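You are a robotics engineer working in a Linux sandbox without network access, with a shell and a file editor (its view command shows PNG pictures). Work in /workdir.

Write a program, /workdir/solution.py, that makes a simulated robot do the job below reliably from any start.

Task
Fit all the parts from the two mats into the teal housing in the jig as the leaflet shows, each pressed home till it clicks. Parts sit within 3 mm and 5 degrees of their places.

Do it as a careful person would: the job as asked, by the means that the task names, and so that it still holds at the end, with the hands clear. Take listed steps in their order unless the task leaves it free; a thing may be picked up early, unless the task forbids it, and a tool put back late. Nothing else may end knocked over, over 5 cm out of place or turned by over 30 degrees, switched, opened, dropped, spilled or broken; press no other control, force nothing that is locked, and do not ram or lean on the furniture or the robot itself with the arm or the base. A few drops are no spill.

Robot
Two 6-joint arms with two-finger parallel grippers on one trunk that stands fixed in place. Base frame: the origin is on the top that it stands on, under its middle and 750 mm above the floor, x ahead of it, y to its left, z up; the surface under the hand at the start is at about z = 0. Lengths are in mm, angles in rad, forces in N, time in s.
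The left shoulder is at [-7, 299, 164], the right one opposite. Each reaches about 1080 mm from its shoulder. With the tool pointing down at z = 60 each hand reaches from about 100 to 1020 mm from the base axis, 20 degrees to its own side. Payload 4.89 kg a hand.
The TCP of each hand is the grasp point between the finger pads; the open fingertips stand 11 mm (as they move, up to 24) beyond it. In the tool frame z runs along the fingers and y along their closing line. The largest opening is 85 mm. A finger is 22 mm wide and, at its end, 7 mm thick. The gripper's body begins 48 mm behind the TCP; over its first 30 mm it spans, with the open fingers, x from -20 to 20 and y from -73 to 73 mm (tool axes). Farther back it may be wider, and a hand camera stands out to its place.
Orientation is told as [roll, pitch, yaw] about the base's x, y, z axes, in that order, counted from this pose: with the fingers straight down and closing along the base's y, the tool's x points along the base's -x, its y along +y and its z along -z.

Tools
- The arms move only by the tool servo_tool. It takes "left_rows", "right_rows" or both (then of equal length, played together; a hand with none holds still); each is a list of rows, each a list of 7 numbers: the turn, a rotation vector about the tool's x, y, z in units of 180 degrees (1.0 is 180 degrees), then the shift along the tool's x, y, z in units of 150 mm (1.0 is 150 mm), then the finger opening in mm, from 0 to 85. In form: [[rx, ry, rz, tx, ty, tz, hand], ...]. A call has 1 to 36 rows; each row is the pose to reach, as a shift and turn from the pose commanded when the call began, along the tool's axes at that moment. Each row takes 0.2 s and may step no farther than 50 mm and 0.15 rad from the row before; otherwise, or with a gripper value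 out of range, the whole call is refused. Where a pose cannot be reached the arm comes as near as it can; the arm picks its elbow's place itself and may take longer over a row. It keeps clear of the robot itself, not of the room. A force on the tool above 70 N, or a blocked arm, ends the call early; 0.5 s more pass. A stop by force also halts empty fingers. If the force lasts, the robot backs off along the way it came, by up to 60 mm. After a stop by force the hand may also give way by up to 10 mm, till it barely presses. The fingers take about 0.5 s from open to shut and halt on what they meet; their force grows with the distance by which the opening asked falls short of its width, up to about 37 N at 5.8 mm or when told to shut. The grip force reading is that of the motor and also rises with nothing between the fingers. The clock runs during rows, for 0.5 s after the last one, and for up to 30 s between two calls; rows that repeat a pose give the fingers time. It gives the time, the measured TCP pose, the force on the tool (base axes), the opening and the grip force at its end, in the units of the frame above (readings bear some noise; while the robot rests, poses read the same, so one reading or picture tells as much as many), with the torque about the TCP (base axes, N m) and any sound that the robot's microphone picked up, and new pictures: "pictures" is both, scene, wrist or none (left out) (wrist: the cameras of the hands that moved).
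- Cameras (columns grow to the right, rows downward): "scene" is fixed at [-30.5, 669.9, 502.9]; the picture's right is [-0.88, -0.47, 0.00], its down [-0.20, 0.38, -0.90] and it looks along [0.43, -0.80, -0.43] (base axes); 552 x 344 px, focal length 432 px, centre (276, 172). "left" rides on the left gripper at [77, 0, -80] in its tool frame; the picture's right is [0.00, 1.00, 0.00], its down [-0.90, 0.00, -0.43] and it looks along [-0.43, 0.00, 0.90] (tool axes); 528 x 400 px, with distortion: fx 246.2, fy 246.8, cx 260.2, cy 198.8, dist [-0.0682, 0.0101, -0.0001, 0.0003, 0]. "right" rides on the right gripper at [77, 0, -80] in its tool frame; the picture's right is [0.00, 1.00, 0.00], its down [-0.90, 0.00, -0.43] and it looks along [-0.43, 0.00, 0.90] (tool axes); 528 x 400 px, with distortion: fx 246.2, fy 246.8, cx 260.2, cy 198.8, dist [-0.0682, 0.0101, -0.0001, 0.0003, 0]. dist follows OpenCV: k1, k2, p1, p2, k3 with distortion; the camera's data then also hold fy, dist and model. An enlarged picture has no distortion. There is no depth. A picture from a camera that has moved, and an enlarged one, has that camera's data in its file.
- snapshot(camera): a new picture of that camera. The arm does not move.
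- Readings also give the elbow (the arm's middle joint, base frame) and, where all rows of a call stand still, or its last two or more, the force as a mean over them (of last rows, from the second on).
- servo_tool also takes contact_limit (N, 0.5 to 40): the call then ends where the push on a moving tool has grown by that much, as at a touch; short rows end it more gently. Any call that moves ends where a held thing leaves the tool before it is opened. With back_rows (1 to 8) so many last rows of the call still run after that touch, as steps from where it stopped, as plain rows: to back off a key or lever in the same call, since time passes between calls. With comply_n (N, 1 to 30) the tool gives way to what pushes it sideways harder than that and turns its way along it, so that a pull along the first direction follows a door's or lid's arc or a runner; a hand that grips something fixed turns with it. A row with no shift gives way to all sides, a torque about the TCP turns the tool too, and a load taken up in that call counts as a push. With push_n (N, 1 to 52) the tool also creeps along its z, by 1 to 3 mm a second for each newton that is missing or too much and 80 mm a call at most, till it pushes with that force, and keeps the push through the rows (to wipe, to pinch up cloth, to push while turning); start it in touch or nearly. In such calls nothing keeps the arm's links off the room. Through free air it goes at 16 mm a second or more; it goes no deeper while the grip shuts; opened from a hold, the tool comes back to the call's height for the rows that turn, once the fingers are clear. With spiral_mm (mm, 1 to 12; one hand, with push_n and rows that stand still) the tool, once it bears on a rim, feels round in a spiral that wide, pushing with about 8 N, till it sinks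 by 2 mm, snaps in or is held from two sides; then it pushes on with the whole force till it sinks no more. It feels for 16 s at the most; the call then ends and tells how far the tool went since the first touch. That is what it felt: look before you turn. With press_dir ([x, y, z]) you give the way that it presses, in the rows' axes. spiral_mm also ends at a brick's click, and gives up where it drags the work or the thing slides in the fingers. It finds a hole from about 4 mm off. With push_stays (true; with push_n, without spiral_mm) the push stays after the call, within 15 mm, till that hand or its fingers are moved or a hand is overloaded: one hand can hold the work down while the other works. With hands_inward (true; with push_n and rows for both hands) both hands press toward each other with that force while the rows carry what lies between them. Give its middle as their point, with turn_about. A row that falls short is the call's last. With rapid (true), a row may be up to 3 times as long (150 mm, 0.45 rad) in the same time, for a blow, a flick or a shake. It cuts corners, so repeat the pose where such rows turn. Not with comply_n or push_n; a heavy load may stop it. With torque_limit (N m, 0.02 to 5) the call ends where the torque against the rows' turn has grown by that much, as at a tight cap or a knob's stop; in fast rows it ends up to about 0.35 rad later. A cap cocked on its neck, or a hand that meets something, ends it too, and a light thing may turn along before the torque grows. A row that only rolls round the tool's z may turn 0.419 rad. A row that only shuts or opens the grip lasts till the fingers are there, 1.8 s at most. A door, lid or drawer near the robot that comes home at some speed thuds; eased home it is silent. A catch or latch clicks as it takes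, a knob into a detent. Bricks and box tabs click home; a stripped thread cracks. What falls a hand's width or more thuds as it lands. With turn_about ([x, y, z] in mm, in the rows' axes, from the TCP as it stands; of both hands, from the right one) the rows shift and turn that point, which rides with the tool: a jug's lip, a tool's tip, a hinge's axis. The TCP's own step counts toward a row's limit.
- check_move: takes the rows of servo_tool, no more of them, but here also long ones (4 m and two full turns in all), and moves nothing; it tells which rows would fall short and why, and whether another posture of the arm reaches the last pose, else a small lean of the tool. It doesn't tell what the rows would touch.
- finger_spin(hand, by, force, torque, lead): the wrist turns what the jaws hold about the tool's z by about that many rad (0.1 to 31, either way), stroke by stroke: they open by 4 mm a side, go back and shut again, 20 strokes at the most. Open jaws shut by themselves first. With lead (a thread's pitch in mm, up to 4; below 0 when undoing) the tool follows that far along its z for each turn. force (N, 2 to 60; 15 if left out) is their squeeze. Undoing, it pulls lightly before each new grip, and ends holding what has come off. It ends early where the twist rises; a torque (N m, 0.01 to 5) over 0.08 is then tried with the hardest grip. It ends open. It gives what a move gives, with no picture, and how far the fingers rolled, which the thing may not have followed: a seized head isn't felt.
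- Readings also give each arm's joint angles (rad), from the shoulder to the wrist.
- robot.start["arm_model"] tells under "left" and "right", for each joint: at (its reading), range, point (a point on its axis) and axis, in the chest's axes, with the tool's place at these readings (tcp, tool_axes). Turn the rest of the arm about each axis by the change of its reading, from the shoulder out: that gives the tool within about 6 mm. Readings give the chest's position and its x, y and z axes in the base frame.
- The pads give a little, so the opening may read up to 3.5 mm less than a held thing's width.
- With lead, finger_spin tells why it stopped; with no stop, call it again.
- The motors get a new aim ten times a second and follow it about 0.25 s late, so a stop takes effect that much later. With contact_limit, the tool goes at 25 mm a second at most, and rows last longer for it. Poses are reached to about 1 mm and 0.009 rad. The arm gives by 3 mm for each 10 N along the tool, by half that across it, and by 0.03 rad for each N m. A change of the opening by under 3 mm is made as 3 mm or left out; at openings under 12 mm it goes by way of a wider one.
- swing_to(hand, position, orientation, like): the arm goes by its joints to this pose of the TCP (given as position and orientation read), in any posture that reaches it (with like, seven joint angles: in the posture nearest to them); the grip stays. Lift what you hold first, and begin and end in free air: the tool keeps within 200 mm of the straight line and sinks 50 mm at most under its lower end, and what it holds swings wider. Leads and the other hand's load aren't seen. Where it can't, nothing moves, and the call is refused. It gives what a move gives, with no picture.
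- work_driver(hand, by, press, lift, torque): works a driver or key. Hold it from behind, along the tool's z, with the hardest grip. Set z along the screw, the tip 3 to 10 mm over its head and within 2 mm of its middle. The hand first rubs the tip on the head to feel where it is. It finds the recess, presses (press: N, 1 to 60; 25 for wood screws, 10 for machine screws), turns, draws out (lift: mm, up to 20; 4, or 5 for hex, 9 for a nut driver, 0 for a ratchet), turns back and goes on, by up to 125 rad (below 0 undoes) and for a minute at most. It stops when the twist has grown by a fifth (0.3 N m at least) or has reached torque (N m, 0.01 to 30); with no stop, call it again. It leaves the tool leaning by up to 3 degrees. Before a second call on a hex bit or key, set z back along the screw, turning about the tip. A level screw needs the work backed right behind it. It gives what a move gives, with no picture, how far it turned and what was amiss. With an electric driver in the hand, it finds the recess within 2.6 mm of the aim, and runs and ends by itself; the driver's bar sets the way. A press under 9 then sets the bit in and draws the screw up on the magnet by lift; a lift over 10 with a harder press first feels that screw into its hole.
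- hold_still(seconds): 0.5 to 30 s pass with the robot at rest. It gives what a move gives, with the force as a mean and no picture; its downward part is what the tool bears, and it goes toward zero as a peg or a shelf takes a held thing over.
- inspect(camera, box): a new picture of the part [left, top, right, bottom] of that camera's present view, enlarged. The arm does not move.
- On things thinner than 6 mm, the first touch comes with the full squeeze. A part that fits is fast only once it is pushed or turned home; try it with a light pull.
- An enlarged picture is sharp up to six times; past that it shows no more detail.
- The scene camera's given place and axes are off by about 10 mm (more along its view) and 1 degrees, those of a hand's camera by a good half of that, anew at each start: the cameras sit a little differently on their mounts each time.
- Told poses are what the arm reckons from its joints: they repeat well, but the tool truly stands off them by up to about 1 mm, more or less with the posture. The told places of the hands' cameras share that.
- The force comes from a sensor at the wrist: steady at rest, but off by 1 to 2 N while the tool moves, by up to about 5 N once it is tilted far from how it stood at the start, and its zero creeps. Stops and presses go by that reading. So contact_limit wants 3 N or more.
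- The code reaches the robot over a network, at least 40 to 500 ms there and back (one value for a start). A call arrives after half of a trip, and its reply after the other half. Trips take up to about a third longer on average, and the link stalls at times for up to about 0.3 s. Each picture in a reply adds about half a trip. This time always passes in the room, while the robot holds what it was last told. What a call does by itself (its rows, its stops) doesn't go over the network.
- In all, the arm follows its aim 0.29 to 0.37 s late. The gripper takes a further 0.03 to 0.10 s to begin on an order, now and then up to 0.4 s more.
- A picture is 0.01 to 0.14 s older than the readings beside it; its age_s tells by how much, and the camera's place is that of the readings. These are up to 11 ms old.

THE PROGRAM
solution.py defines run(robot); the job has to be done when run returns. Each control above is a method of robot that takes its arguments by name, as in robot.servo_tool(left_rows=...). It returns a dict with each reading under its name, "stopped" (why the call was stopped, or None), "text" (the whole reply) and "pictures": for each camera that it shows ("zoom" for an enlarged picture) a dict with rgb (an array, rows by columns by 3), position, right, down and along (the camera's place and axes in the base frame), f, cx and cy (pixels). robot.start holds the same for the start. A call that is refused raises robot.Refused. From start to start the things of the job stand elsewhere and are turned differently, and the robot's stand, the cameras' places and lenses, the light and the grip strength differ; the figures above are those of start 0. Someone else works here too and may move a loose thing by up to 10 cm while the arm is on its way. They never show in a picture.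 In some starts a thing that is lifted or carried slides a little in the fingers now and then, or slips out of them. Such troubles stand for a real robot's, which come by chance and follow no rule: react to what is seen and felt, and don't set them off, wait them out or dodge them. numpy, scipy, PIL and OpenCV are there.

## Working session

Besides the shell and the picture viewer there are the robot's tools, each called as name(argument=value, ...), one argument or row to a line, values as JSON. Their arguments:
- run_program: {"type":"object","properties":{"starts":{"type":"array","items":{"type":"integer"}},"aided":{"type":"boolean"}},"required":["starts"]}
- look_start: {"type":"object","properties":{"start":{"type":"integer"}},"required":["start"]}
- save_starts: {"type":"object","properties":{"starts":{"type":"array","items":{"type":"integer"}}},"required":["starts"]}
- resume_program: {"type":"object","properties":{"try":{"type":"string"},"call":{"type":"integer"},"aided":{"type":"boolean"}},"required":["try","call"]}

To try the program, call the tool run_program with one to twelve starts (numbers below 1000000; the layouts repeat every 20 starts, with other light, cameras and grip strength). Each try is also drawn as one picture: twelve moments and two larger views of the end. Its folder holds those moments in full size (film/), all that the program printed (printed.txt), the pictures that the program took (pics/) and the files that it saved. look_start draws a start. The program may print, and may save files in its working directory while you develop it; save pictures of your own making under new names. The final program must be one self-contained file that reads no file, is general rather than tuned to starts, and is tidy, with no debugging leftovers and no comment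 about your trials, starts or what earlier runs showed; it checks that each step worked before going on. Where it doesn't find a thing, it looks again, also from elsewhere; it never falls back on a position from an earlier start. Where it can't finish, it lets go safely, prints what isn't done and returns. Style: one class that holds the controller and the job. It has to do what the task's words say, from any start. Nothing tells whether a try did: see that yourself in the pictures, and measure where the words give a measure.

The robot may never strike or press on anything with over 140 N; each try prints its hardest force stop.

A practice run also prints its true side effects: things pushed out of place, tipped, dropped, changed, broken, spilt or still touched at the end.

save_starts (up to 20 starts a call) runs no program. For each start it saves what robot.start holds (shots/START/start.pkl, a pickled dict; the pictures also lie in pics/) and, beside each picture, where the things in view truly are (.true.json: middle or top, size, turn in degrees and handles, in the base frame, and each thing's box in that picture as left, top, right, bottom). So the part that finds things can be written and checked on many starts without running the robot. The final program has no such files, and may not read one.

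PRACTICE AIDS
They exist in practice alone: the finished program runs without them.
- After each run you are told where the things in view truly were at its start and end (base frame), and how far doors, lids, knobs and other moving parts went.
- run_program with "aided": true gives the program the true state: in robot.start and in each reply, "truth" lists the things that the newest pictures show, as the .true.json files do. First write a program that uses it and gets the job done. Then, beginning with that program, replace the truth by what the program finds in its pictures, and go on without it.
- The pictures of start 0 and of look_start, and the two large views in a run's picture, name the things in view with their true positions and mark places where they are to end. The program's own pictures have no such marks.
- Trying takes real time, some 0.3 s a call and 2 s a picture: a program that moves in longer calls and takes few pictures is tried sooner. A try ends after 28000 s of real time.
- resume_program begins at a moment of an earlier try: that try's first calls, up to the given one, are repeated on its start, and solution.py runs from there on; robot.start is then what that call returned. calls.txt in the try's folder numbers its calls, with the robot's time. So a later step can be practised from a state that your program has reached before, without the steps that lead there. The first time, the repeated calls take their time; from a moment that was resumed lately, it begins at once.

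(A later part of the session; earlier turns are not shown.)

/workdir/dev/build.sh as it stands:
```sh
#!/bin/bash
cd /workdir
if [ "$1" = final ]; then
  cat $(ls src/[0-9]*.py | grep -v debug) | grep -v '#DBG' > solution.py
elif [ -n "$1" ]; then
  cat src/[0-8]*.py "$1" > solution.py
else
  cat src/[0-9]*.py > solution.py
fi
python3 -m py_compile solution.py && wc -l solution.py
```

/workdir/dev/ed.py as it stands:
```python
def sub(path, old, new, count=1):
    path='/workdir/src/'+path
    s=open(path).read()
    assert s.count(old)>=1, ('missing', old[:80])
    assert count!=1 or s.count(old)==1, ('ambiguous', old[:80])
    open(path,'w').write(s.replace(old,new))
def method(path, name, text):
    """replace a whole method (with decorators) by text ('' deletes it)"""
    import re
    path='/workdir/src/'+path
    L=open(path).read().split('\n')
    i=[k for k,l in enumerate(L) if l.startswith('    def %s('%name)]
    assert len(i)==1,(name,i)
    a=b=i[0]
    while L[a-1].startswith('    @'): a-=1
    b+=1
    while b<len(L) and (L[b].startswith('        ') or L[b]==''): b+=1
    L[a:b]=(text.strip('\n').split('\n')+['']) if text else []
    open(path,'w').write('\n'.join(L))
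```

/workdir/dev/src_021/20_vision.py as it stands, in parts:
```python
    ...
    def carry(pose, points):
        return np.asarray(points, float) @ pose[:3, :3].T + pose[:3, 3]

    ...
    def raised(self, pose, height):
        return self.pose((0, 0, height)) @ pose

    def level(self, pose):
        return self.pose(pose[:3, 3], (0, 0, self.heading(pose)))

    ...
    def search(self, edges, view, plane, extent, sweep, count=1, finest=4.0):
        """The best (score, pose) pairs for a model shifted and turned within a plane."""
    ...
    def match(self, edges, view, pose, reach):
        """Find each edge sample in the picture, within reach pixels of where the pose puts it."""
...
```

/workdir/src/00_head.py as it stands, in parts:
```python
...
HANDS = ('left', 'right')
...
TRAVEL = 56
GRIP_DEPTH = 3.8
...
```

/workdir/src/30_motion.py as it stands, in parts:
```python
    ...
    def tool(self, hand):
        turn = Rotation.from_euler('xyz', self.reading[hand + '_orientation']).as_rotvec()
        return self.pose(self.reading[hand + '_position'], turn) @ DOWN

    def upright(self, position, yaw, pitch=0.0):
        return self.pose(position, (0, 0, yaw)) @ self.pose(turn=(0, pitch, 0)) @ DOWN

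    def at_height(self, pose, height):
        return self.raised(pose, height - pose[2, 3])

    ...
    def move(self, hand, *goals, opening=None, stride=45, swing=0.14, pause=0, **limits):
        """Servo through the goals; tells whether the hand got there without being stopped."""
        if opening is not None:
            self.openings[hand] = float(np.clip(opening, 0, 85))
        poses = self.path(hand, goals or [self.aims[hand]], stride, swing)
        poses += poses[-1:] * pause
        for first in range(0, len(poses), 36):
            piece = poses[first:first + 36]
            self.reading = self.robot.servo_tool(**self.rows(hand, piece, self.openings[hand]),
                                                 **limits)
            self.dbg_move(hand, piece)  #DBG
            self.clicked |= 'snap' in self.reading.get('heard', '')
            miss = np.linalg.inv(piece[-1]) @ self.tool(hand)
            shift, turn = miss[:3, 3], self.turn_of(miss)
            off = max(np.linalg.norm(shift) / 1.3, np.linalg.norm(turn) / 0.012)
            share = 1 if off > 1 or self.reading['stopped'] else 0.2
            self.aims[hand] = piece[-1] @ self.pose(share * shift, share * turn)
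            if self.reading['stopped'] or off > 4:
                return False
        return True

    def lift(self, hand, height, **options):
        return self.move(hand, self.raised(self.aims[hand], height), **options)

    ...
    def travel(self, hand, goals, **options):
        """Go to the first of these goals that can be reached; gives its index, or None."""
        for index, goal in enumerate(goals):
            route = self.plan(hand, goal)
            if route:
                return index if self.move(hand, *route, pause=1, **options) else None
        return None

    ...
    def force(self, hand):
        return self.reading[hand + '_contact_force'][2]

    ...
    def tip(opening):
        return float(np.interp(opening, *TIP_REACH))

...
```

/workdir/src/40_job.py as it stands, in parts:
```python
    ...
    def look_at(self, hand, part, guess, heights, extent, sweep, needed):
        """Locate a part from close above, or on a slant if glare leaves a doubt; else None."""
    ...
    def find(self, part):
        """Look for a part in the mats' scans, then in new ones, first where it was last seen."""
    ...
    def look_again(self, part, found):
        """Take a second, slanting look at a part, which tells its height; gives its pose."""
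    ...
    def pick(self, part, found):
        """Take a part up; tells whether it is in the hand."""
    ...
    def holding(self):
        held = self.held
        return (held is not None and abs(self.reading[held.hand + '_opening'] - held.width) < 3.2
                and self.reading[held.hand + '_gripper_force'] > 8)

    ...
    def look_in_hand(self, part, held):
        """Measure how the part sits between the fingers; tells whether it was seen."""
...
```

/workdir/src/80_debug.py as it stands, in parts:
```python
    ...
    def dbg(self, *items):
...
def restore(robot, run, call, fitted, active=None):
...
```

View /workdir/dev/a.png

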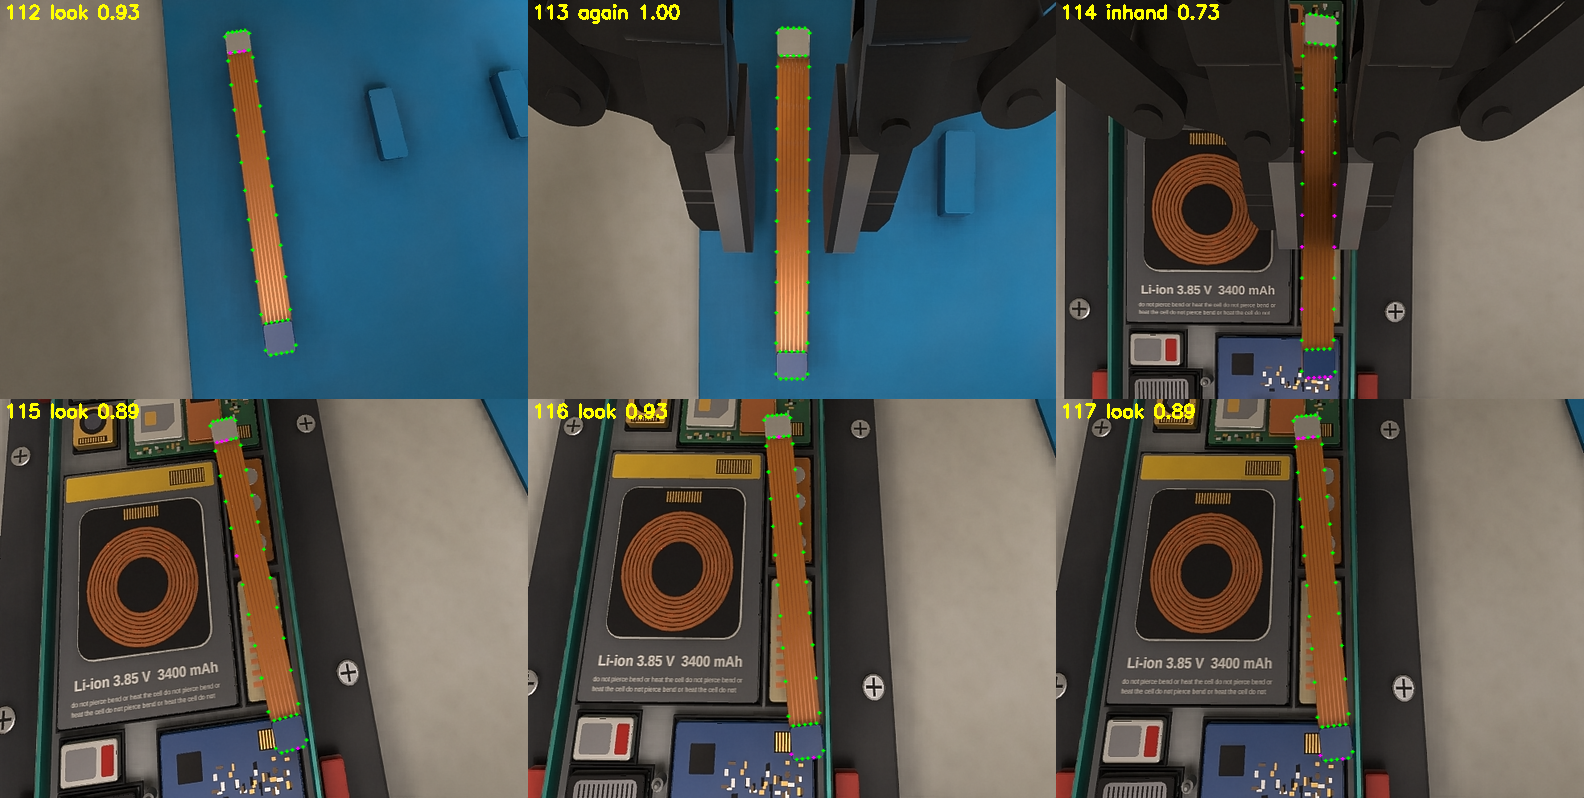

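View /workdir/runs/031_start31/film.png

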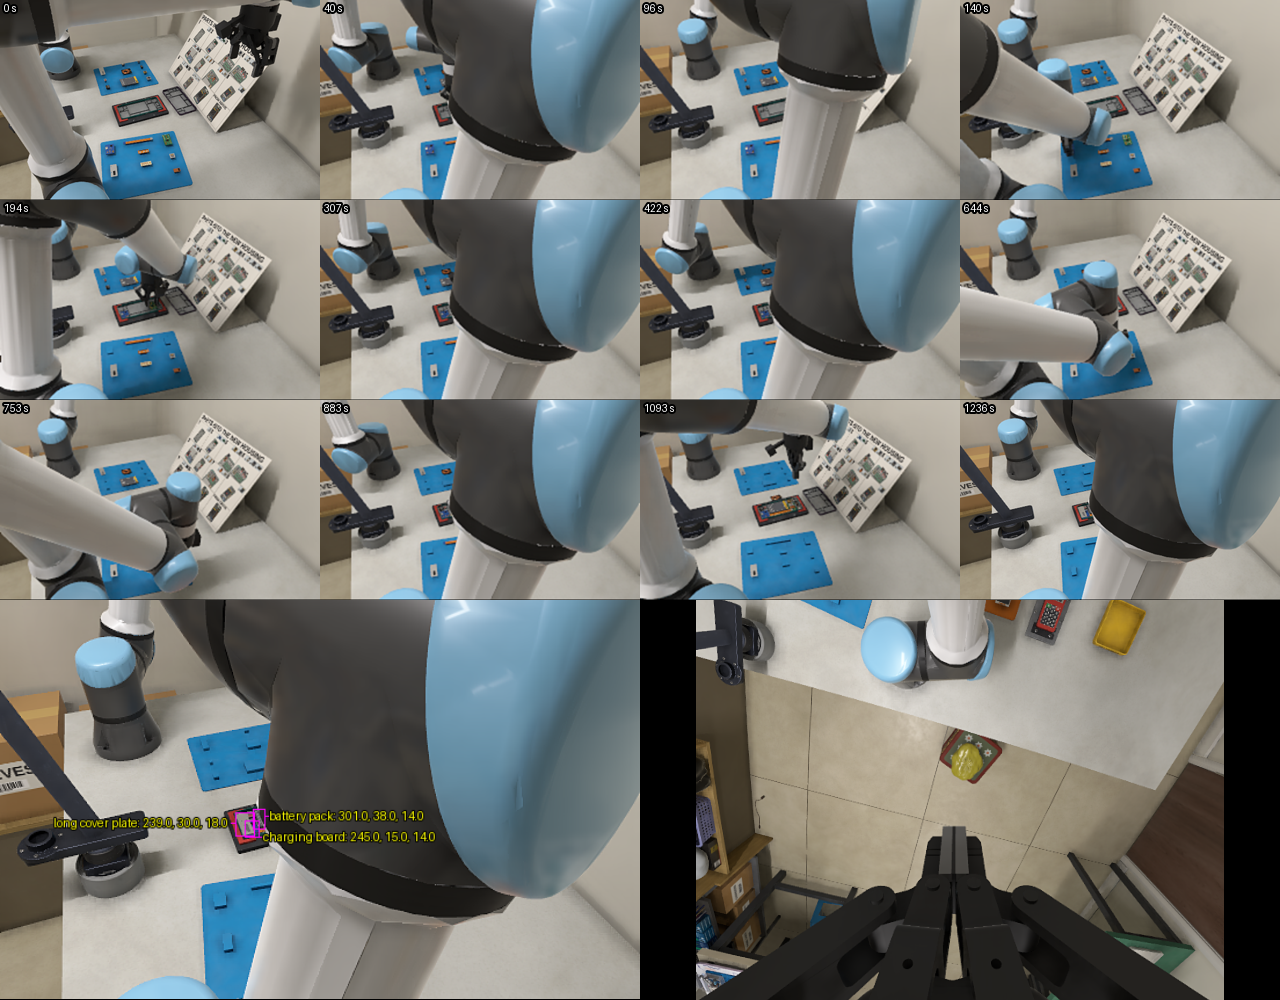

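```bash
cd /workdir && cat > dev/ev.py <<'EOF'
import sys,glob,re
for p in sys.argv[1:]:
  for d in sorted(glob.glob('/workdir/runs/%s*'%p)):
    try: t=open(d+'/log.txt').read()
    except: continue
    out=[]
    for blk in t.split('\n== ')[1:]:
        name=re.match(r'[a-z\- ]+',blk).group(0).strip()
        n=dict(peaks=blk.count('peaks'),grip=blk.count('  grip '),slid=blk.count('slid'),press=blk.count('  press'),left=blk.count('left the tool'))
        ok='True' in blk.split('RESULT')[-1]
        s=''.join(' %s%d'%(k,v) for k,v in n.items() if v>(0 if k in('slid','left') else 1))
        if s or not ok: out.append(name+s+('' if ok else ' FAILED'))
    print(d.split('/')[-1],'; '.join(out))
EOF
python3 dev/ev.py 021 023 031; grep -h "lower" runs/031_start2*/log.txt | head -0; python3 - <<'EOF'
import glob,re,collections,numpy as np
L=collections.defaultdict(list);M=collections.defaultdict(list)
for d in glob.glob('/workdir/runs/031*')+glob.glob('/workdir/runs/023*'):
    t=open(d+'/log.txt').read()
    for blk in t.split('\n== ')[1:]:
        name=re.match(r'[a-z\- ]+',blk).group(0).strip()
        m=re.search(r'lower (\S+)',blk); k=re.search(r'miss (\S+)',blk)
        if m and k: L[name].append(float(m.group(1))); M[name].append(float(k.group(1)))
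for n in L: print('%-20s drop %.1f..%.1f med %.1f  miss'%(n,min(L[n]),max(L[n]),np.median(L[n])),np.sort(M[n]).round(1)[-8:], len(M[n]))
EOF
```

```text
021_start1 shield can peaks4 FAILED; card reader peaks6 FAILED; link board peaks2 grip2 left1; short cover slid5 press2
021_start10 wide-angle camera peaks6 FAILED; main camera peaks6 FAILED; shield can peaks5 FAILED; card reader peaks2; link board slid1
021_start13 main camera peaks6 FAILED; shield can peaks5 grip2; link board slid1
021_start16 wide-angle camera peaks6 FAILED; earpiece peaks5; selfie camera peaks2; card reader peaks5 FAILED; link board slid1; short cover slid1
021_start2 wide-angle camera peaks6 FAILED; earpiece peaks5 FAILED; selfie camera peaks6 FAILED; buzzer slid1; shield can peaks6; card reader peaks6 FAILED; charging coil slid1
021_start3 aerial slid1; card reader peaks6 FAILED; link board slid1
023_start15 charging board peaks13 FAILED; buzzer peaks2 grip2 slid16 press17; aerial peaks6 slid24 press10 FAILED; side key slid8 press9; charging coil slid1; link board slid2 press2; short cover peaks3
023_start4 card reader slid1; charging coil slid1
023_start5 buzzer peaks2; long cover peaks3
023_start6 headphone socket slid1 press2
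023_start7 
023_start8 main camera slid1 press2; selfie camera slid1 press2; headphone socket slid1 press2; battery slid1; link board slid1
031_start18 main camera slid1 press2; headphone socket slid1 press2; aerial slid1; side key slid1; link board slid1
031_start19 short cover peaks6 grip6 left2 FAILED; long cover slid2
031_start20 selfie camera slid1; aerial slid1; link board slid1; short cover peaks2
031_start21 headphone socket slid1 press2; link board slid1; short cover slid1; long cover slid1
031_start22 charging board left2
031_start23 
031_start29 loudspeaker slid1 press2; charging coil slid1; link board slid1; long cover slid1
031_start31 battery peaks3 grip2 left1; charging coil peaks6 left1 FAILED
031_start32 side key slid1; charging coil slid1; short cover peaks2; long cover slid1
031_start34 link board slid1
031_start35 charging board peaks2; headphone socket slid1 press2; link board peaks6 slid35 FAILED
031_start37 link board slid1
charging board       drop 8.6..12.2 med 10.2  miss [0.6 0.6 0.6 0.7 0.7 0.7 1.1 1.1] 17
mainboard            drop 6.9..10.4 med 8.8  miss [0.5 0.6 0.6 0.7 0.8 0.8 1.1 1.1] 18
wide-angle camera    drop 1.9..7.5 med 1.9  miss [0.7 0.8 0.8 0.9 1.  1.  1.2 1.3] 18
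main camera          drop 4.7..6.7 med 5.6  miss [0.8 0.8 0.9 1.1 1.1 1.1 1.2 1.2] 18
earpiece             drop 7.2..9.6 med 7.8  miss [0.8 0.8 0.9 1.  1.  1.1 1.2 1.2] 18
selfie camera        drop 4.5..6.0 med 4.9  miss [0.9 0.9 1.  1.  1.1 1.2 1.2 1.4] 18
headphone socket     drop 7.8..9.9 med 8.3  miss [0.8 0.8 0.9 1.  1.  1.2 1.3 1.3] 18
buzzer               drop 1.9..9.7 med 3.5  miss [0.6 0.6 0.8 0.8 0.9 1.  1.1 1.3] 18
loudspeaker          drop 7.7..9.8 med 8.4  miss [0.8 0.8 0.9 1.  1.1 1.1 1.2 1.2] 18
aerial               drop 3.7..11.1 med 6.1  miss [1.  1.  1.2 1.2 1.3 2.2 3.4 3.6] 18
side key             drop 5.1..11.5 med 7.4  miss [0.9 1.  1.  1.  1.1 1.3 1.5 6.3] 18
shield can           drop 1.9..4.0 med 2.4  miss [0.6 0.7 0.7 0.8 0.8 0.8 1.1 1.2] 18
card reader          drop 4.6..8.9 med 5.3  miss [0.6 0.7 0.8 0.9 0.9 1.  1.1 1.6] 18
battery              drop 2.7..6.5 med 3.3  miss [0.8 0.8 0.8 0.8 0.9 1.  1.  2.4] 18
charging coil        drop 2.7..5.6 med 4.5  miss [0.7 0.9 0.9 1.  1.8 1.9 2.  2.1] 17
link board           drop 6.7..11.5 med 8.9  miss [1.8 2.  2.1 2.6 2.6 3.1 4.9 6. ] 18
short cover          drop 6.3..10.0 med 7.6  miss [0.9 0.9 1.  1.  1.1 1.1 1.2 1.5] 17
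long cover           drop 5.5..10.5 med 7.8  miss [1.2 1.3 1.3 1.4 1.4 1.9 2.3 3.9] 18
```

```bash
cd /workdir && blk(){ sed -n "/== $2/,/RESULT/p" runs/$1/log.txt | sed -e 's/  */ /g' | cut -c1-140; }; blk 031_start22 'charging board'; blk 031_start31 battery;  blk 031_start20 'short cover' | head -8; blk 031_start32 'short cover' | head -8; blk 023_start5 'long cover' | head -12;
```

```text
== charging board 107.10 c85
 peaks 0.70(163,-187) 0.39(172,-187) 0.37(215,251) 0.37(437,43)
 look #27 c91 0.91 [ 162.41 -187.26 14.22] deg[-0.1 -1.4 7.7]
 again #28 c96 0.91 [ 162.68 -187.06 14. ] deg[-0.1 -0.4 7.7]
 support 10.32 0.45 0.43
 grasp [ 0. 0. 19.7] deg[ -0. -0. -90.] 28.00
 settle 1 [-0.02 0.04 0.14]
 short by 0.14 0.00
 grip 28.10 14.00 [0.4, -0.5, 0.1]
 inhand #29 c105 0.72 [ 0.52 -0.41 0.23] deg[0. 1.2 0.9]
 ! c107 stopped in row 5 (left hand): the held thing left the tool; the commanded p {}
 lower 9.64 stopped in row 5 (left hand): the held thing left the tool; the commanded pose is now the measured one
 release [ 0.22 -0.25 10.23] deg[-0. -0.1 -0.1] [0.4, -0.2, -0.1]
 look #30 c111 0.96 [244.96 -33.1 16.57] deg[ 1.2 -0.4 0.5]
 lies [0.24 0.06 1.9 ] deg[ 1.1 -0.4 0.4] miss 0.43
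 poke [ 7.35 0. 24.98] 0.15 0
 settle 0 [-0.31 0.23 0.15]
 press 2.5:-0 1.3:2 1.0:5 0.8:7 -0.3:10snap c119
 look #31 c123 0.97 [245.02 -33.7 14.62] deg[-1.5 -0. 0.2]
 lies [ 0.31 -0.55 -0.05] deg[-1.5 -0.1 0.1] miss 0.67
RESULT charging board True
== battery 827.80 c605
 peaks 0.75(318,215) 0.50(319,221) 0.45(312,216) 0.42(325,215)
 look #92 c612 0.91 [318.06 215.74 16.45] deg[ 0.1 -1.6 -0.8]
 again #93 c617 0.97 [317.86 216.11 16.55] deg[-0. -0.4 -0.8]
 support 10.37 0.83 0.55
 grasp [-0. -4. 11.12] deg[ -0. -0. -90.] 73.00
 settle 1 [ 0.4 -0.07 -0.03]
 short by -0.03 -0.40
 grip 72.80 13.70 [-0.6, 0.5, -0.2]
 ! c625 stopped in row 12 (left hand): the held thing left the tool; the commanded {}
 peaks 0.73(305,52) 0.48(367,43) 0.48(305,59) 0.48(365,17)
 look #98 c635 0.94 [303.67 52.1 22.73] deg[ 8.3 -0.9 -0. ]
 again #99 c640 0.53 [303.88 55.14 24.1 ] deg[ 1.8 1.8 -1.2]
 peaks 0.74(305,52) 0.49(368,42) 0.49(305,58) 0.48(297,52)
 look #104 c649 0.95 [303.7 51.94 22.72] deg[ 8.3 -0.9 -0. ]
 again #105 c654 0.96 [303.9 52.26 22.78] deg[ 8.5 -0.2 0. ]
 support 16.55 -5.35 0.52
 grasp [-0. -4. 11.12] deg[ -0. -0. -90.] 73.00
 settle 1 [ 0.13 -0.16 -0.27]
 short by -0.27 -0.40
 grip 72.80 13.40 [-1.4, 0.2, -0.1]
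 inhand #106 c663 0.55 [-0.4 -0.14 1.41] deg[ 0.7 3. -1.9]
 lower 6.55 None
 settle 4 [ 0.01 -0.2 -0.24]
 release [-0.01 -0.21 6.31] deg[ 0.1 -0.1 0.1] [-0.4, -0.5, -2.1]
 look #107 c673 0.99 [300.49 37.9 18.13] deg[ 0.4 -1.1 0.6]
 lies [0.12 0.47 0.84] deg[ 0.5 -1. 0.5] miss 0.85
 poke [ 0. 0. 23.6] 0.00 0
 settle 2 [-0.47 0.31 -0.19]
 press 2.7:-1 1.4:1 1.3:5 1.2:8 1.1:13 0.7:16 -0.1:19snap c685
 look #108 c689 1.00 [300.64 37.49 17.02] deg[ 0.3 -0.8 0.2]
 lies [ 0.27 0.06 -0.26] deg[ 0.3 -0.7 0.1] miss 0.37
RESULT battery True
== short cover 1193.30 c750
 peaks 0.92(207,-318) 0.56(178,213) 0.51(386,-226) 0.49(392,-225)
 peaks 0.91(207,-319) 0.49(206,-313) 0.45(207,-324) 0.44(209,-337)
 look #115 c770 0.95 [ 207.27 -318.4 13.11] deg[ 0.1 -0.6 2.5]
 again #116 c841 0.97 [ 207.37 -318.5 13.28] deg[1.4 0.1 2.4]
 support 11.75 -0.27 2.72
 grasp [ 7.44 0. 17.71] deg[ 0. 34.4 0. ] 42.00
 settle 0 [ 0.18 0.23 -0.1 ]
== short cover 1237.20 c760
 peaks 0.92(269,-333) 0.60(455,0) 0.58(479,2) 0.56(262,196)
 peaks 0.91(268,-334) 0.48(267,-328) 0.45(269,-340) 0.42(274,-352)
 look #113 c778 1.00 [ 268.88 -333.82 12.85] deg[ 0.4 -1.5 12.8]
 again #114 c820 1.00 [ 269.01 -333.86 12.95] deg[ 0.2 -0.3 12.9]
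 support 12.01 -0.71 0.70
 grasp [-2.65 0. 18.8 ] deg[0. 8.6 0. ] 42.00
 settle 0 [ 0.06 0.13 -0.08]
== long cover 1577.20 c794
 peaks 0.53(466,2) 0.52(460,2) 0.51(244,-327) 0.49(419,-228)
 look #120 c797 0.41 [469.18 2.94 11.23] deg[-12.5 2.4 95.8]
 look #121 c800 0.46 [468.67 3.27 10.35] deg[-12.4 1.3 95. ]
 look #122 c803 0.14 [ 247.42 -331.42 1.06] deg[-0. -0.1 11.8]
 peaks 0.66(359,-47) 0.65(351,-61) 0.64(377,-73)
 look #127 c816 0.42 [359.04 -46.27 16.43] deg[ 2.4 -13.5 87.7]
 look #128 c819 0.33 [351.36 -60.39 14.34] deg[ 2.1 -9.9 -175.8]
 look #129 c822 0.30 [377.47 -71.02 23.7 ] deg[9.9 5.3 4.9]
 peaks 0.85(126,169) 0.46(241,-21) 0.45(138,149)
 look #134 c835 1.00 [126.13 168.87 12.58] deg[-0.4 1.1 29. ]
 again #135 c838 1.00 [126.08 168.77 12.49] deg[-0.1 0.5 29.1]
```

```bash
cd /workdir && sed -n '748,772p' runs/031_start20/calls.txt | cut -c1-220; ls runs/031_start20 | grep -v pkl; sed -n '758,780p' runs/031_start32/calls.txt | cut -c1-120
```

```text
748 1191.7 s check_move
749 1193.3 s servo_tool
750 1193.7 s inspect
751 1198.3 s servo_tool
752 1206.5 s servo_tool
753 1211.9 s servo_tool
754 1212.2 s check_move
755 1219.3 s servo_tool
756 1219.6 s check_move
757 1222.2 s servo_tool
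758 1222.5 s inspect
759 1223.0 s inspect
760 1223.5 s inspect
761 1224.0 s inspect
762 1227.4 s servo_tool
763 1235.6 s servo_tool
764 1239.0 s servo_tool
765 1244.4 s servo_tool
766 1244.7 s check_move
767 1245.0 s check_move
768 1245.3 s check_move
769 1249.3 s servo_tool
770 1249.5 s inspect
771 1251.6 s servo_tool
772 1251.9 s check_move
calls.txt
film
film.png
log.txt
pics
printed.txt
solution.py
758 1235.6 s check_move
759 1237.2 s servo_tool
760 1237.6 s inspect
761 1243.0 s servo_tool
762 1251.3 s servo_tool
763 1256.7 s servo_tool
764 1257.0 s check_move
765 1264.5 s servo_tool
766 1264.8 s check_move
767 1267.4 s servo_tool
768 1267.8 s inspect
769 1268.3 s inspect
770 1268.8 s inspect
771 1269.3 s inspect
772 1272.4 s servo_tool
773 1280.6 s servo_tool
774 1284.4 s servo_tool
775 1289.8 s servo_tool
776 1290.2 s check_move
777 1294.4 s servo_tool
778 1294.7 s inspect
779 1296.9 s servo_tool
780 1297.2 s check_move
```

```bash
cd /workdir && cat > /tmp/ed1.py <<'EOF'
exec(open('dev/ed.py').read())
sub('30_motion.py', '''            if self.reading['stopped'] or off > 4:
''', '''            off > 4 and not self.reading['stopped'] and self.dbg('    ! off c%d' % self.robot.calls, miss, self.tool(hand)[:3, 3], self.reading['text'][:200])  #DBG
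            if self.reading['stopped'] or off > 4:
''')
EOF
python3 /tmp/ed1.py; cat > dev/e5.py <<'EOF'


def lay(self, part, hand, spot):
    held = self.held
    goal = self.pose((*spot[:2], spot[2] + part.size[2] + 6)) @ held.grasp
    self.travel(hand, [goal], stride=25)
    self.lift(hand, -8, stride=1, contact_limit=3)
    self.move(hand, opening=held.width + 8, pause=2)
    self.held = None


def attempt(self, part, hand, spot, quarter, pitch, push, squeeze, extra):
    found = self.look_at(hand, part, self.pose((*spot[:2], spot[2] + part.size[2])), [spot[2] + part.size[2]], 25, 0.5, 0.6)
    if not found:
        print('not found')
        return False
    width = part.size[1 - quarter % 2]
    grasp = self.upright((0, 0, -GRIP_DEPTH), quarter * np.pi / 2, pitch) @ self.pose((6 * np.sign(pitch), 0, -self.tip(width)))
    self.travel(hand, [self.at_height(self.level(found.pose) @ grasp, TRAVEL)], opening=width + extra)
    pose = self.look_again(part, found)
    if pose is None:
        print('not again')
        return False
    goal = pose @ grasp
    self.move(hand, self.raised(goal, 9))
    self.move(hand, self.raised(goal, -1), stride=1, contact_limit=4)
    def state():
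        return 'z%.2f o%.1f g%.1f f%.1f' % (self.tool(hand)[2, 3] - goal[2, 3], self.reading[hand + '_opening'], self.reading[hand + '_gripper_force'], self.force(hand))
    out = [state()]
    kw = dict(push_n=push) if push else {}
    self.move(hand, pause=4, **kw)
    out.append(state())
    self.move(hand, opening=max(0, width - squeeze), pause=5, **kw)
    out.append(state())
    self.held = Record(hand=hand, width=width, grasp=np.linalg.inv(pose) @ self.tool(hand))
    self.lift(hand, 15, stride=3)
    self.move(hand, pause=3)
    out.append(state())
    ok = self.holding()
    if ok:
        before = self.held.grasp
        self.look_in_hand(part, self.held)
        out.append('depth %.2f' % (self.carry(self.held.grasp, (0, 0, self.tip(width)))[2]))
        lay(self, part, hand, spot)
    self.held = None
    print(part.name, 'q%d p%.2f push%d sq%d ex%d' % (quarter, pitch, push, squeeze, extra), 'OK ' if ok else 'BAD', ' | '.join(out), 'c%d' % self.robot.calls)
    return ok


def run(robot):
    self, P = restore(robot, '031_start22', 85, 0)
    spot = (150, -20, 0)
    part = P['short cover']
    found = self.find(part)
    self.pick(part, found)
    hand = found.hand
    lay(self, part, hand, spot)
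    print('laid', self.robot.calls)
    for quarter, pitch, push, squeeze, extra in [(1, 0, 0, 4.5, 8), (1, 0, 5, 4.5, 8), (1, 0, 10, 4.5, 8), (1, 0, 20, 4.5, 8), (1, 0, 10, 12, 8), (1, 0, 20, 12, 8), (1, 0.3, 10, 4.5, 8), (0, 0, 5, 4.5, 8), (0, 0, 10, 8, 8), (0, 0, 20, 8, 8), (1, 0, 30, 8, 4)]:
        attempt(self, part, hand, spot, quarter, pitch, push, squeeze, extra)
EOF
dev/build.sh dev/e5.py
```

```text
1259 solution.py
```

resume_program(
  try="031_start22",
  call=85,
)

```text
start 22: the program ran to its end; ended at 264 s after 117 calls; force stops 0; side effects: nh top plate is still touched; picture: runs/032_start22/film.png
truly, at the start (base frame, mm): main camera middle [414.0, 160.0, 15.0], turned -80.0 degrees; wide-angle camera middle [405.0, 213.0, 14.0], turned -80.0 degrees; earpiece speaker middle [396.0, 265.0, 14.0], turned -80.0 degrees; selfie camera middle [388.0, 312.0, 14.0], turned -80.0 degrees; headphone socket middle [311.0, 301.0, 14.0], turned -80.0 degrees; mainboard middle [351.0, -163.0, 13.0], turned -82.0 degrees; battery pack middle [325.0, 155.0, 14.0], turned -80.0 degrees; side key module middle [270.0, -206.0, 13.0], turned -82.0 degrees; aerial module middle [276.0, -254.0, 13.0], turned -82.0 degrees; buzzer motor middle [223.0, 185.0, 13.0], turned -80.0 degrees; loudspeaker middle [232.0, 130.0, 14.0], turned -80.0 degrees; charging board middle [163.0, -188.0, 14.0], turned -82.0 degrees; card reader middle [360.0, -231.0, 12.0], turned -82.0 degrees; shield can middle [367.0, -284.0, 12.0], turned -82.0 degrees; charging coil middle [321.0, 240.0, 12.0], turned -80.0 degrees; link board middle [254.0, -160.0, 12.0], turned -82.0 degrees
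truly, at the end (base frame, mm): main camera middle [414.0, 160.0, 15.0], turned -80.0 degrees; wide-angle camera middle [405.0, 213.0, 14.0], turned -80.0 degrees; earpiece speaker middle [396.0, 265.0, 14.0], turned -80.0 degrees; selfie camera middle [388.0, 312.0, 14.0], turned -80.0 degrees; headphone socket middle [311.0, 301.0, 14.0], turned -80.0 degrees; mainboard middle [351.0, -163.0, 13.0], turned -82.0 degrees; battery pack middle [325.0, 155.0, 14.0], turned -80.0 degrees; side key module middle [270.0, -206.0, 13.0], turned -82.0 degrees; aerial module middle [276.0, -254.0, 13.0], turned -82.0 degrees; charging board middle [163.0, -188.0, 14.0], turned -82.0 degrees; card reader middle [360.0, -231.0, 12.0], turned -82.0 degrees; shield can middle [367.0, -284.0, 12.0], turned -82.0 degrees; charging coil middle [321.0, 240.0, 12.0], turned -80.0 degrees; link board middle [254.0, -160.0, 12.0], turned -82.0 degrees; long cover plate middle [210.0, 262.0, 12.0], turned -80.0 degrees; teal housing middle [308.0, -20.0, 15.0], turned -90.0 degrees
laid 106
short cover q1 p0.00 push0 sq4 ex8 BAD z2.26 o27.6 g0.0 f0.4 | z2.26 o27.6 g0.0 f0.3 | z3.56 o14.8 g0.0 f3.3 | z17.16 o14.8 g0.1 f-0.9 c118
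short cover q1 p0.00 push5 sq4 ex8 BAD z2.19 o27.6 g0.2 f0.1 | z2.19 o27.6 g0.1 f3.0 | z3.29 o14.8 g1.1 f5.3 | z16.59 o14.4 g0.0 f-1.0 c130
short cover q1 p0.00 push10 sq4 ex8 BAD z1.91 o27.6 g0.0 f-0.1 | z1.81 o28.1 g1.2 f10.8 | z3.41 o13.2 g1.4 f12.1 | z13.51 o16.1 g0.1 f-0.5 c142
short cover q1 p0.00 push20 sq4 ex8 BAD z2.15 o27.6 g0.0 f-0.4 | z1.55 o28.3 g2.1 f19.2 | z3.35 o15.1 g0.1 f0.3 | z18.55 o15.1 g0.1 f-1.0 c154
short cover q1 p0.00 push10 sq12 ex8 BAD z2.23 o27.1 g0.0 f0.9 | z2.13 o27.1 g0.2 f8.5 | z3.43 o7.2 g0.3 f10.3 | z15.33 o7.2 g0.0 f-1.3 c166
short cover q1 p0.00 push20 sq12 ex8 BAD z2.30 o27.1 g0.0 f-0.1 | z2.10 o28.1 g2.5 f19.6 | z3.40 o1.2 g2.9 f19.8 | z9.30 o7.9 g0.1 f-1.0 c178
short cover q1 p0.30 push10 sq4 ex8 BAD z3.28 o27.1 g0.0 f0.0 | z3.18 o27.6 g1.2 f8.4 | z3.78 o18.0 g7.8 f10.8 | z14.88 o18.0 g7.2 f-1.1 c190
not found
not found
not found
not found
```

```bash
cd /workdir; cat runs/032_start22/printed.txt | cut -c1-200
```

```text
laid 106
short cover q1 p0.00 push0 sq4 ex8 BAD z2.26 o27.6 g0.0 f0.4 | z2.26 o27.6 g0.0 f0.3 | z3.56 o14.8 g0.0 f3.3 | z17.16 o14.8 g0.1 f-0.9 c118
short cover q1 p0.00 push5 sq4 ex8 BAD z2.19 o27.6 g0.2 f0.1 | z2.19 o27.6 g0.1 f3.0 | z3.29 o14.8 g1.1 f5.3 | z16.59 o14.4 g0.0 f-1.0 c130
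short cover q1 p0.00 push10 sq4 ex8 BAD z1.91 o27.6 g0.0 f-0.1 | z1.81 o28.1 g1.2 f10.8 | z3.41 o13.2 g1.4 f12.1 | z13.51 o16.1 g0.1 f-0.5 c142
short cover q1 p0.00 push20 sq4 ex8 BAD z2.15 o27.6 g0.0 f-0.4 | z1.55 o28.3 g2.1 f19.2 | z3.35 o15.1 g0.1 f0.3 | z18.55 o15.1 g0.1 f-1.0 c154
short cover q1 p0.00 push10 sq12 ex8 BAD z2.23 o27.1 g0.0 f0.9 | z2.13 o27.1 g0.2 f8.5 | z3.43 o7.2 g0.3 f10.3 | z15.33 o7.2 g0.0 f-1.3 c166
short cover q1 p0.00 push20 sq12 ex8 BAD z2.30 o27.1 g0.0 f-0.1 | z2.10 o28.1 g2.5 f19.6 | z3.40 o1.2 g2.9 f19.8 | z9.30 o7.9 g0.1 f-1.0 c178
short cover q1 p0.30 push10 sq4 ex8 BAD z3.28 o27.1 g0.0 f0.0 | z3.18 o27.6 g1.2 f8.4 | z3.78 o18.0 g7.8 f10.8 | z14.88 o18.0 g7.2 f-1.1 c190
not found
not found
not found
not found
```

```bash
cd /workdir && cat > dev/e5.py <<'EOF'


def lay(self, part, hand, spot):
    held = self.held
    goal = self.pose((*spot[:2], spot[2] + part.size[2] + 6)) @ held.grasp
    self.travel(hand, [goal], stride=25)
    self.lift(hand, -8, stride=1, contact_limit=3)
    self.move(hand, opening=held.width + 8, pause=2)
    self.held = None


def attempt(self, part, hand, spot, quarter, pitch, push, steps):
    found = self.look_at(hand, part, self.pose((*spot[:2], spot[2] + part.size[2])), [spot[2] + part.size[2]], 25, 0.5, 0.6)
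    if not found:
        print('not found')
        return False
    width = part.size[1 - quarter % 2]
    grasp = self.upright((0, 0, -GRIP_DEPTH), quarter * np.pi / 2, pitch) @ self.pose((11 * np.sign(pitch), 0, -self.tip(width)))
    self.travel(hand, [self.at_height(self.level(found.pose) @ grasp, TRAVEL)], opening=width + 8)
    pose = self.look_again(part, found)
    if pose is None:
        print('not again')
        return False
    goal = pose @ grasp
    self.move(hand, self.raised(goal, 9))
    self.move(hand, self.raised(goal, -1), stride=1, contact_limit=4)
    def state():
        return 'z%.2f o%.1f g%.1f f%.1f' % (self.tool(hand)[2, 3] - goal[2, 3], self.reading[hand + '_opening'] - width, self.reading[hand + '_gripper_force'], self.force(hand))
    out = [state()]
    kw = dict(push_n=push) if push else {}
    for step in steps:
        self.move(hand, opening=max(0, width + step), pause=3, **kw)
        out.append(state())
    self.held = Record(hand=hand, width=width, grasp=np.linalg.inv(pose) @ self.tool(hand))
    self.lift(hand, 15, stride=3)
    self.move(hand, pause=3)
    out.append(state())
    ok = self.reading[hand + '_gripper_force'] > 1.5
    if ok:
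        self.look_in_hand(part, self.held)
        out.append('depth %.2f' % (self.carry(self.held.grasp, (-11 * np.sign(pitch), 0, self.tip(width)))[2]))
        lay(self, part, hand, spot)
    self.move(hand, opening=width + 8)
    self.held = None
    print(part.name, 'q%d p%.2f push%d' % (quarter, pitch, push), steps, 'OK ' if ok else 'BAD', ' | '.join(out), 'c%d' % self.robot.calls)
    return ok


def run(robot):
    self, P = restore(robot, '031_start22', 106, 0)
    spot = (150, -20, 0)
    part = P['short cover']
    hand = [h for h in HANDS if h not in self.parked][0]
    for quarter, pitch, push, steps in [(1, 0, 0, (5.5, 2.3, -0.8, -4)), (1, 0, 8, (5.5, 2.3, -0.8, -4)), (1, 0.3, 0, (2, -4.5)), (1, 0.3, 5, (5.5, 2.3, -0.8, -4)), (1, 0.15, 5, (2, -4.5)), (1, 0.6, 5, (2, -4.5)), (1, 0.45, 5, (2, -7)), (0, 0.3, 5, (2, -4.5)), (0, 0, 5, (5.5, 2.3, -0.8, -4)), (1, 0.07, 5, (2, -4.5))]:
        attempt(self, part, hand, spot, quarter, pitch, push, steps)
EOF
dev/build.sh dev/e5.py
```

```text
1254 solution.py
```

resume_program(
  try="032_start22",
  call=106,
)

```text
start 22: the program ran to its end; ended at 351 s after 168 calls; force stops 1, the hardest at 70 N; side effects: none; picture: runs/033_start22/film.png
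truly, at the start (base frame, mm): main camera middle [414.0, 160.0, 15.0], turned -80.0 degrees; wide-angle camera middle [405.0, 213.0, 14.0], turned -80.0 degrees; earpiece speaker middle [396.0, 265.0, 14.0], turned -80.0 degrees; selfie camera middle [388.0, 312.0, 14.0], turned -80.0 degrees; headphone socket middle [311.0, 301.0, 14.0], turned -80.0 degrees; mainboard middle [351.0, -163.0, 13.0], turned -82.0 degrees; battery pack middle [325.0, 155.0, 14.0], turned -80.0 degrees; side key module middle [270.0, -206.0, 13.0], turned -82.0 degrees; aerial module middle [276.0, -254.0, 13.0], turned -82.0 degrees; buzzer motor middle [223.0, 185.0, 13.0], turned -80.0 degrees; loudspeaker middle [232.0, 130.0, 14.0], turned -80.0 degrees; charging board middle [163.0, -188.0, 14.0], turned -82.0 degrees; card reader middle [360.0, -231.0, 12.0], turned -82.0 degrees; shield can middle [367.0, -284.0, 12.0], turned -82.0 degrees; charging coil middle [321.0, 240.0, 12.0], turned -80.0 degrees; link board middle [254.0, -160.0, 12.0], turned -82.0 degrees
truly, at the end (base frame, mm): main camera middle [414.0, 160.0, 15.0], turned -80.0 degrees; earpiece speaker middle [396.0, 265.0, 14.0], turned -80.0 degrees; mainboard middle [351.0, -163.0, 13.0], turned -82.0 degrees; battery pack middle [325.0, 155.0, 14.0], turned -80.0 degrees; side key module middle [270.0, -206.0, 13.0], turned -82.0 degrees; aerial module middle [276.0, -254.0, 13.0], turned -82.0 degrees; charging board middle [163.0, -188.0, 14.0], turned -82.0 degrees; card reader middle [360.0, -231.0, 12.0], turned -82.0 degrees; shield can middle [367.0, -284.0, 12.0], turned -82.0 degrees; link board middle [254.0, -160.0, 12.0], turned -82.0 degrees; short cover plate middle [151.0, -21.0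, 1.0], turned -90.0 degrees; long cover plate middle [210.0, 262.0, 12.0], turned -80.0 degrees; teal housing middle [308.0, -20.0, 15.0], turned -90.0 degrees; parts mat middle [268.0, -239.0, 6.0], turned -82.0 degrees; parts mat middle [311.0, 216.0, 6.0], turned -80.0 degrees; scuffed housing middle [473.0, -20.0, 5.0], turned 3.0 degrees
short cover q1 p0.00 push0 (5.5, 2.3, -0.8, -4) BAD z-1.11 o8.3 g0.0 f-0.1 | z-1.11 o5.1 g0.0 f0.0 | z-1.11 o2.3 g0.0 f0.1 | z-1.11 o-0.9 g0.1 f0.1 | z-1.11 o-3.7 g0.1 f0.1 | z14.09 o-3.7 g0.0 f-0.7 c121
short cover q1 p0.00 push8 (5.5, 2.3, -0.8, -4) BAD z2.17 o8.3 g0.2 f0.5 | z2.27 o5.5 g0.9 f8.4 | z2.47 o1.8 g1.8 f8.3 | z2.77 o-0.5 g1.6 f8.4 | z3.27 o-4.9 g0.8 f8.1 | z15.67 o-5.4 g0.0 f-1.2 c136
short cover q1 p0.30 push0 (2, -4.5) OK  z2.01 o7.5 g0.2 f0.0 | z2.31 o1.8 g0.1 f1.0 | z2.41 o-2.1 g7.0 f2.6 | z16.61 o-2.1 g5.9 f-1.0 | depth -1.43 c154
short cover q1 p0.30 push5 (5.5, 2.3, -0.8, -4) OK  z2.04 o8.3 g0.2 f0.5 | z2.14 o5.1 g0.0 f3.3 | z2.24 o2.3 g0.8 f6.0 | z2.34 o-0.9 g1.8 f3.2 | z2.34 o-1.3 g7.8 f5.1 | z15.84 o-1.3 g8.0 f-0.9 | depth -1.67 c174
short cover q1 p0.15 push5 (2, -4.5) OK  z2.26 o7.8 g0.1 f-0.4 | z2.56 o1.8 g0.0 f5.6 | z2.66 o-0.9 g10.9 f5.8 | z15.36 o-0.9 g10.5 f-0.7 | depth -1.88 c192
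short cover q1 p0.60 push5 (2, -4.5) OK  z71.23 o8.3 g0.3 f0.8 | z71.53 o2.3 g0.1 f5.6 | z71.63 o-1.3 g8.1 f5.6 | z84.43 o-1.3 g7.9 f-1.0 | depth 67.83 c210
short cover q1 p0.45 push5 (2, -7) OK  z1.90 o7.8 g0.0 f0.3 | z2.10 o2.3 g0.4 f5.3 | z2.30 o-1.3 g16.1 f5.4 | z14.90 o-1.7 g14.6 f-1.0 | depth -1.41 c228
short cover q0 p0.30 push5 (2, -4.5) OK  z1.56 o7.6 g0.2 f0.1 | z2.26 o1.9 g0.4 f5.9 | z3.26 o-1.6 g7.9 f5.8 | z16.26 o-1.6 g8.1 f-0.6 | depth -0.66 c246
short cover q0 p0.00 push5 (5.5, 2.3, -0.8, -4) BAD z1.32 o8.4 g0.0 f0.9 | z1.72 o5.2 g0.1 f3.4 | z2.12 o2.4 g0.4 f5.4 | z2.62 o-0.8 g1.9 f5.7 | z3.72 o-4.8 g0.6 f5.0 | z17.12 o-4.8 g0.1 f-0.6 c261
short cover q1 p0.07 push5 (2, -4.5) BAD z2.31 o7.8 g0.0 f0.3 | z2.51 o1.8 g0.1 f5.2 | z3.31 o-6.1 g0.1 f5.3 | z16.61 o-6.1 g0.1 f-1.6 c274
```

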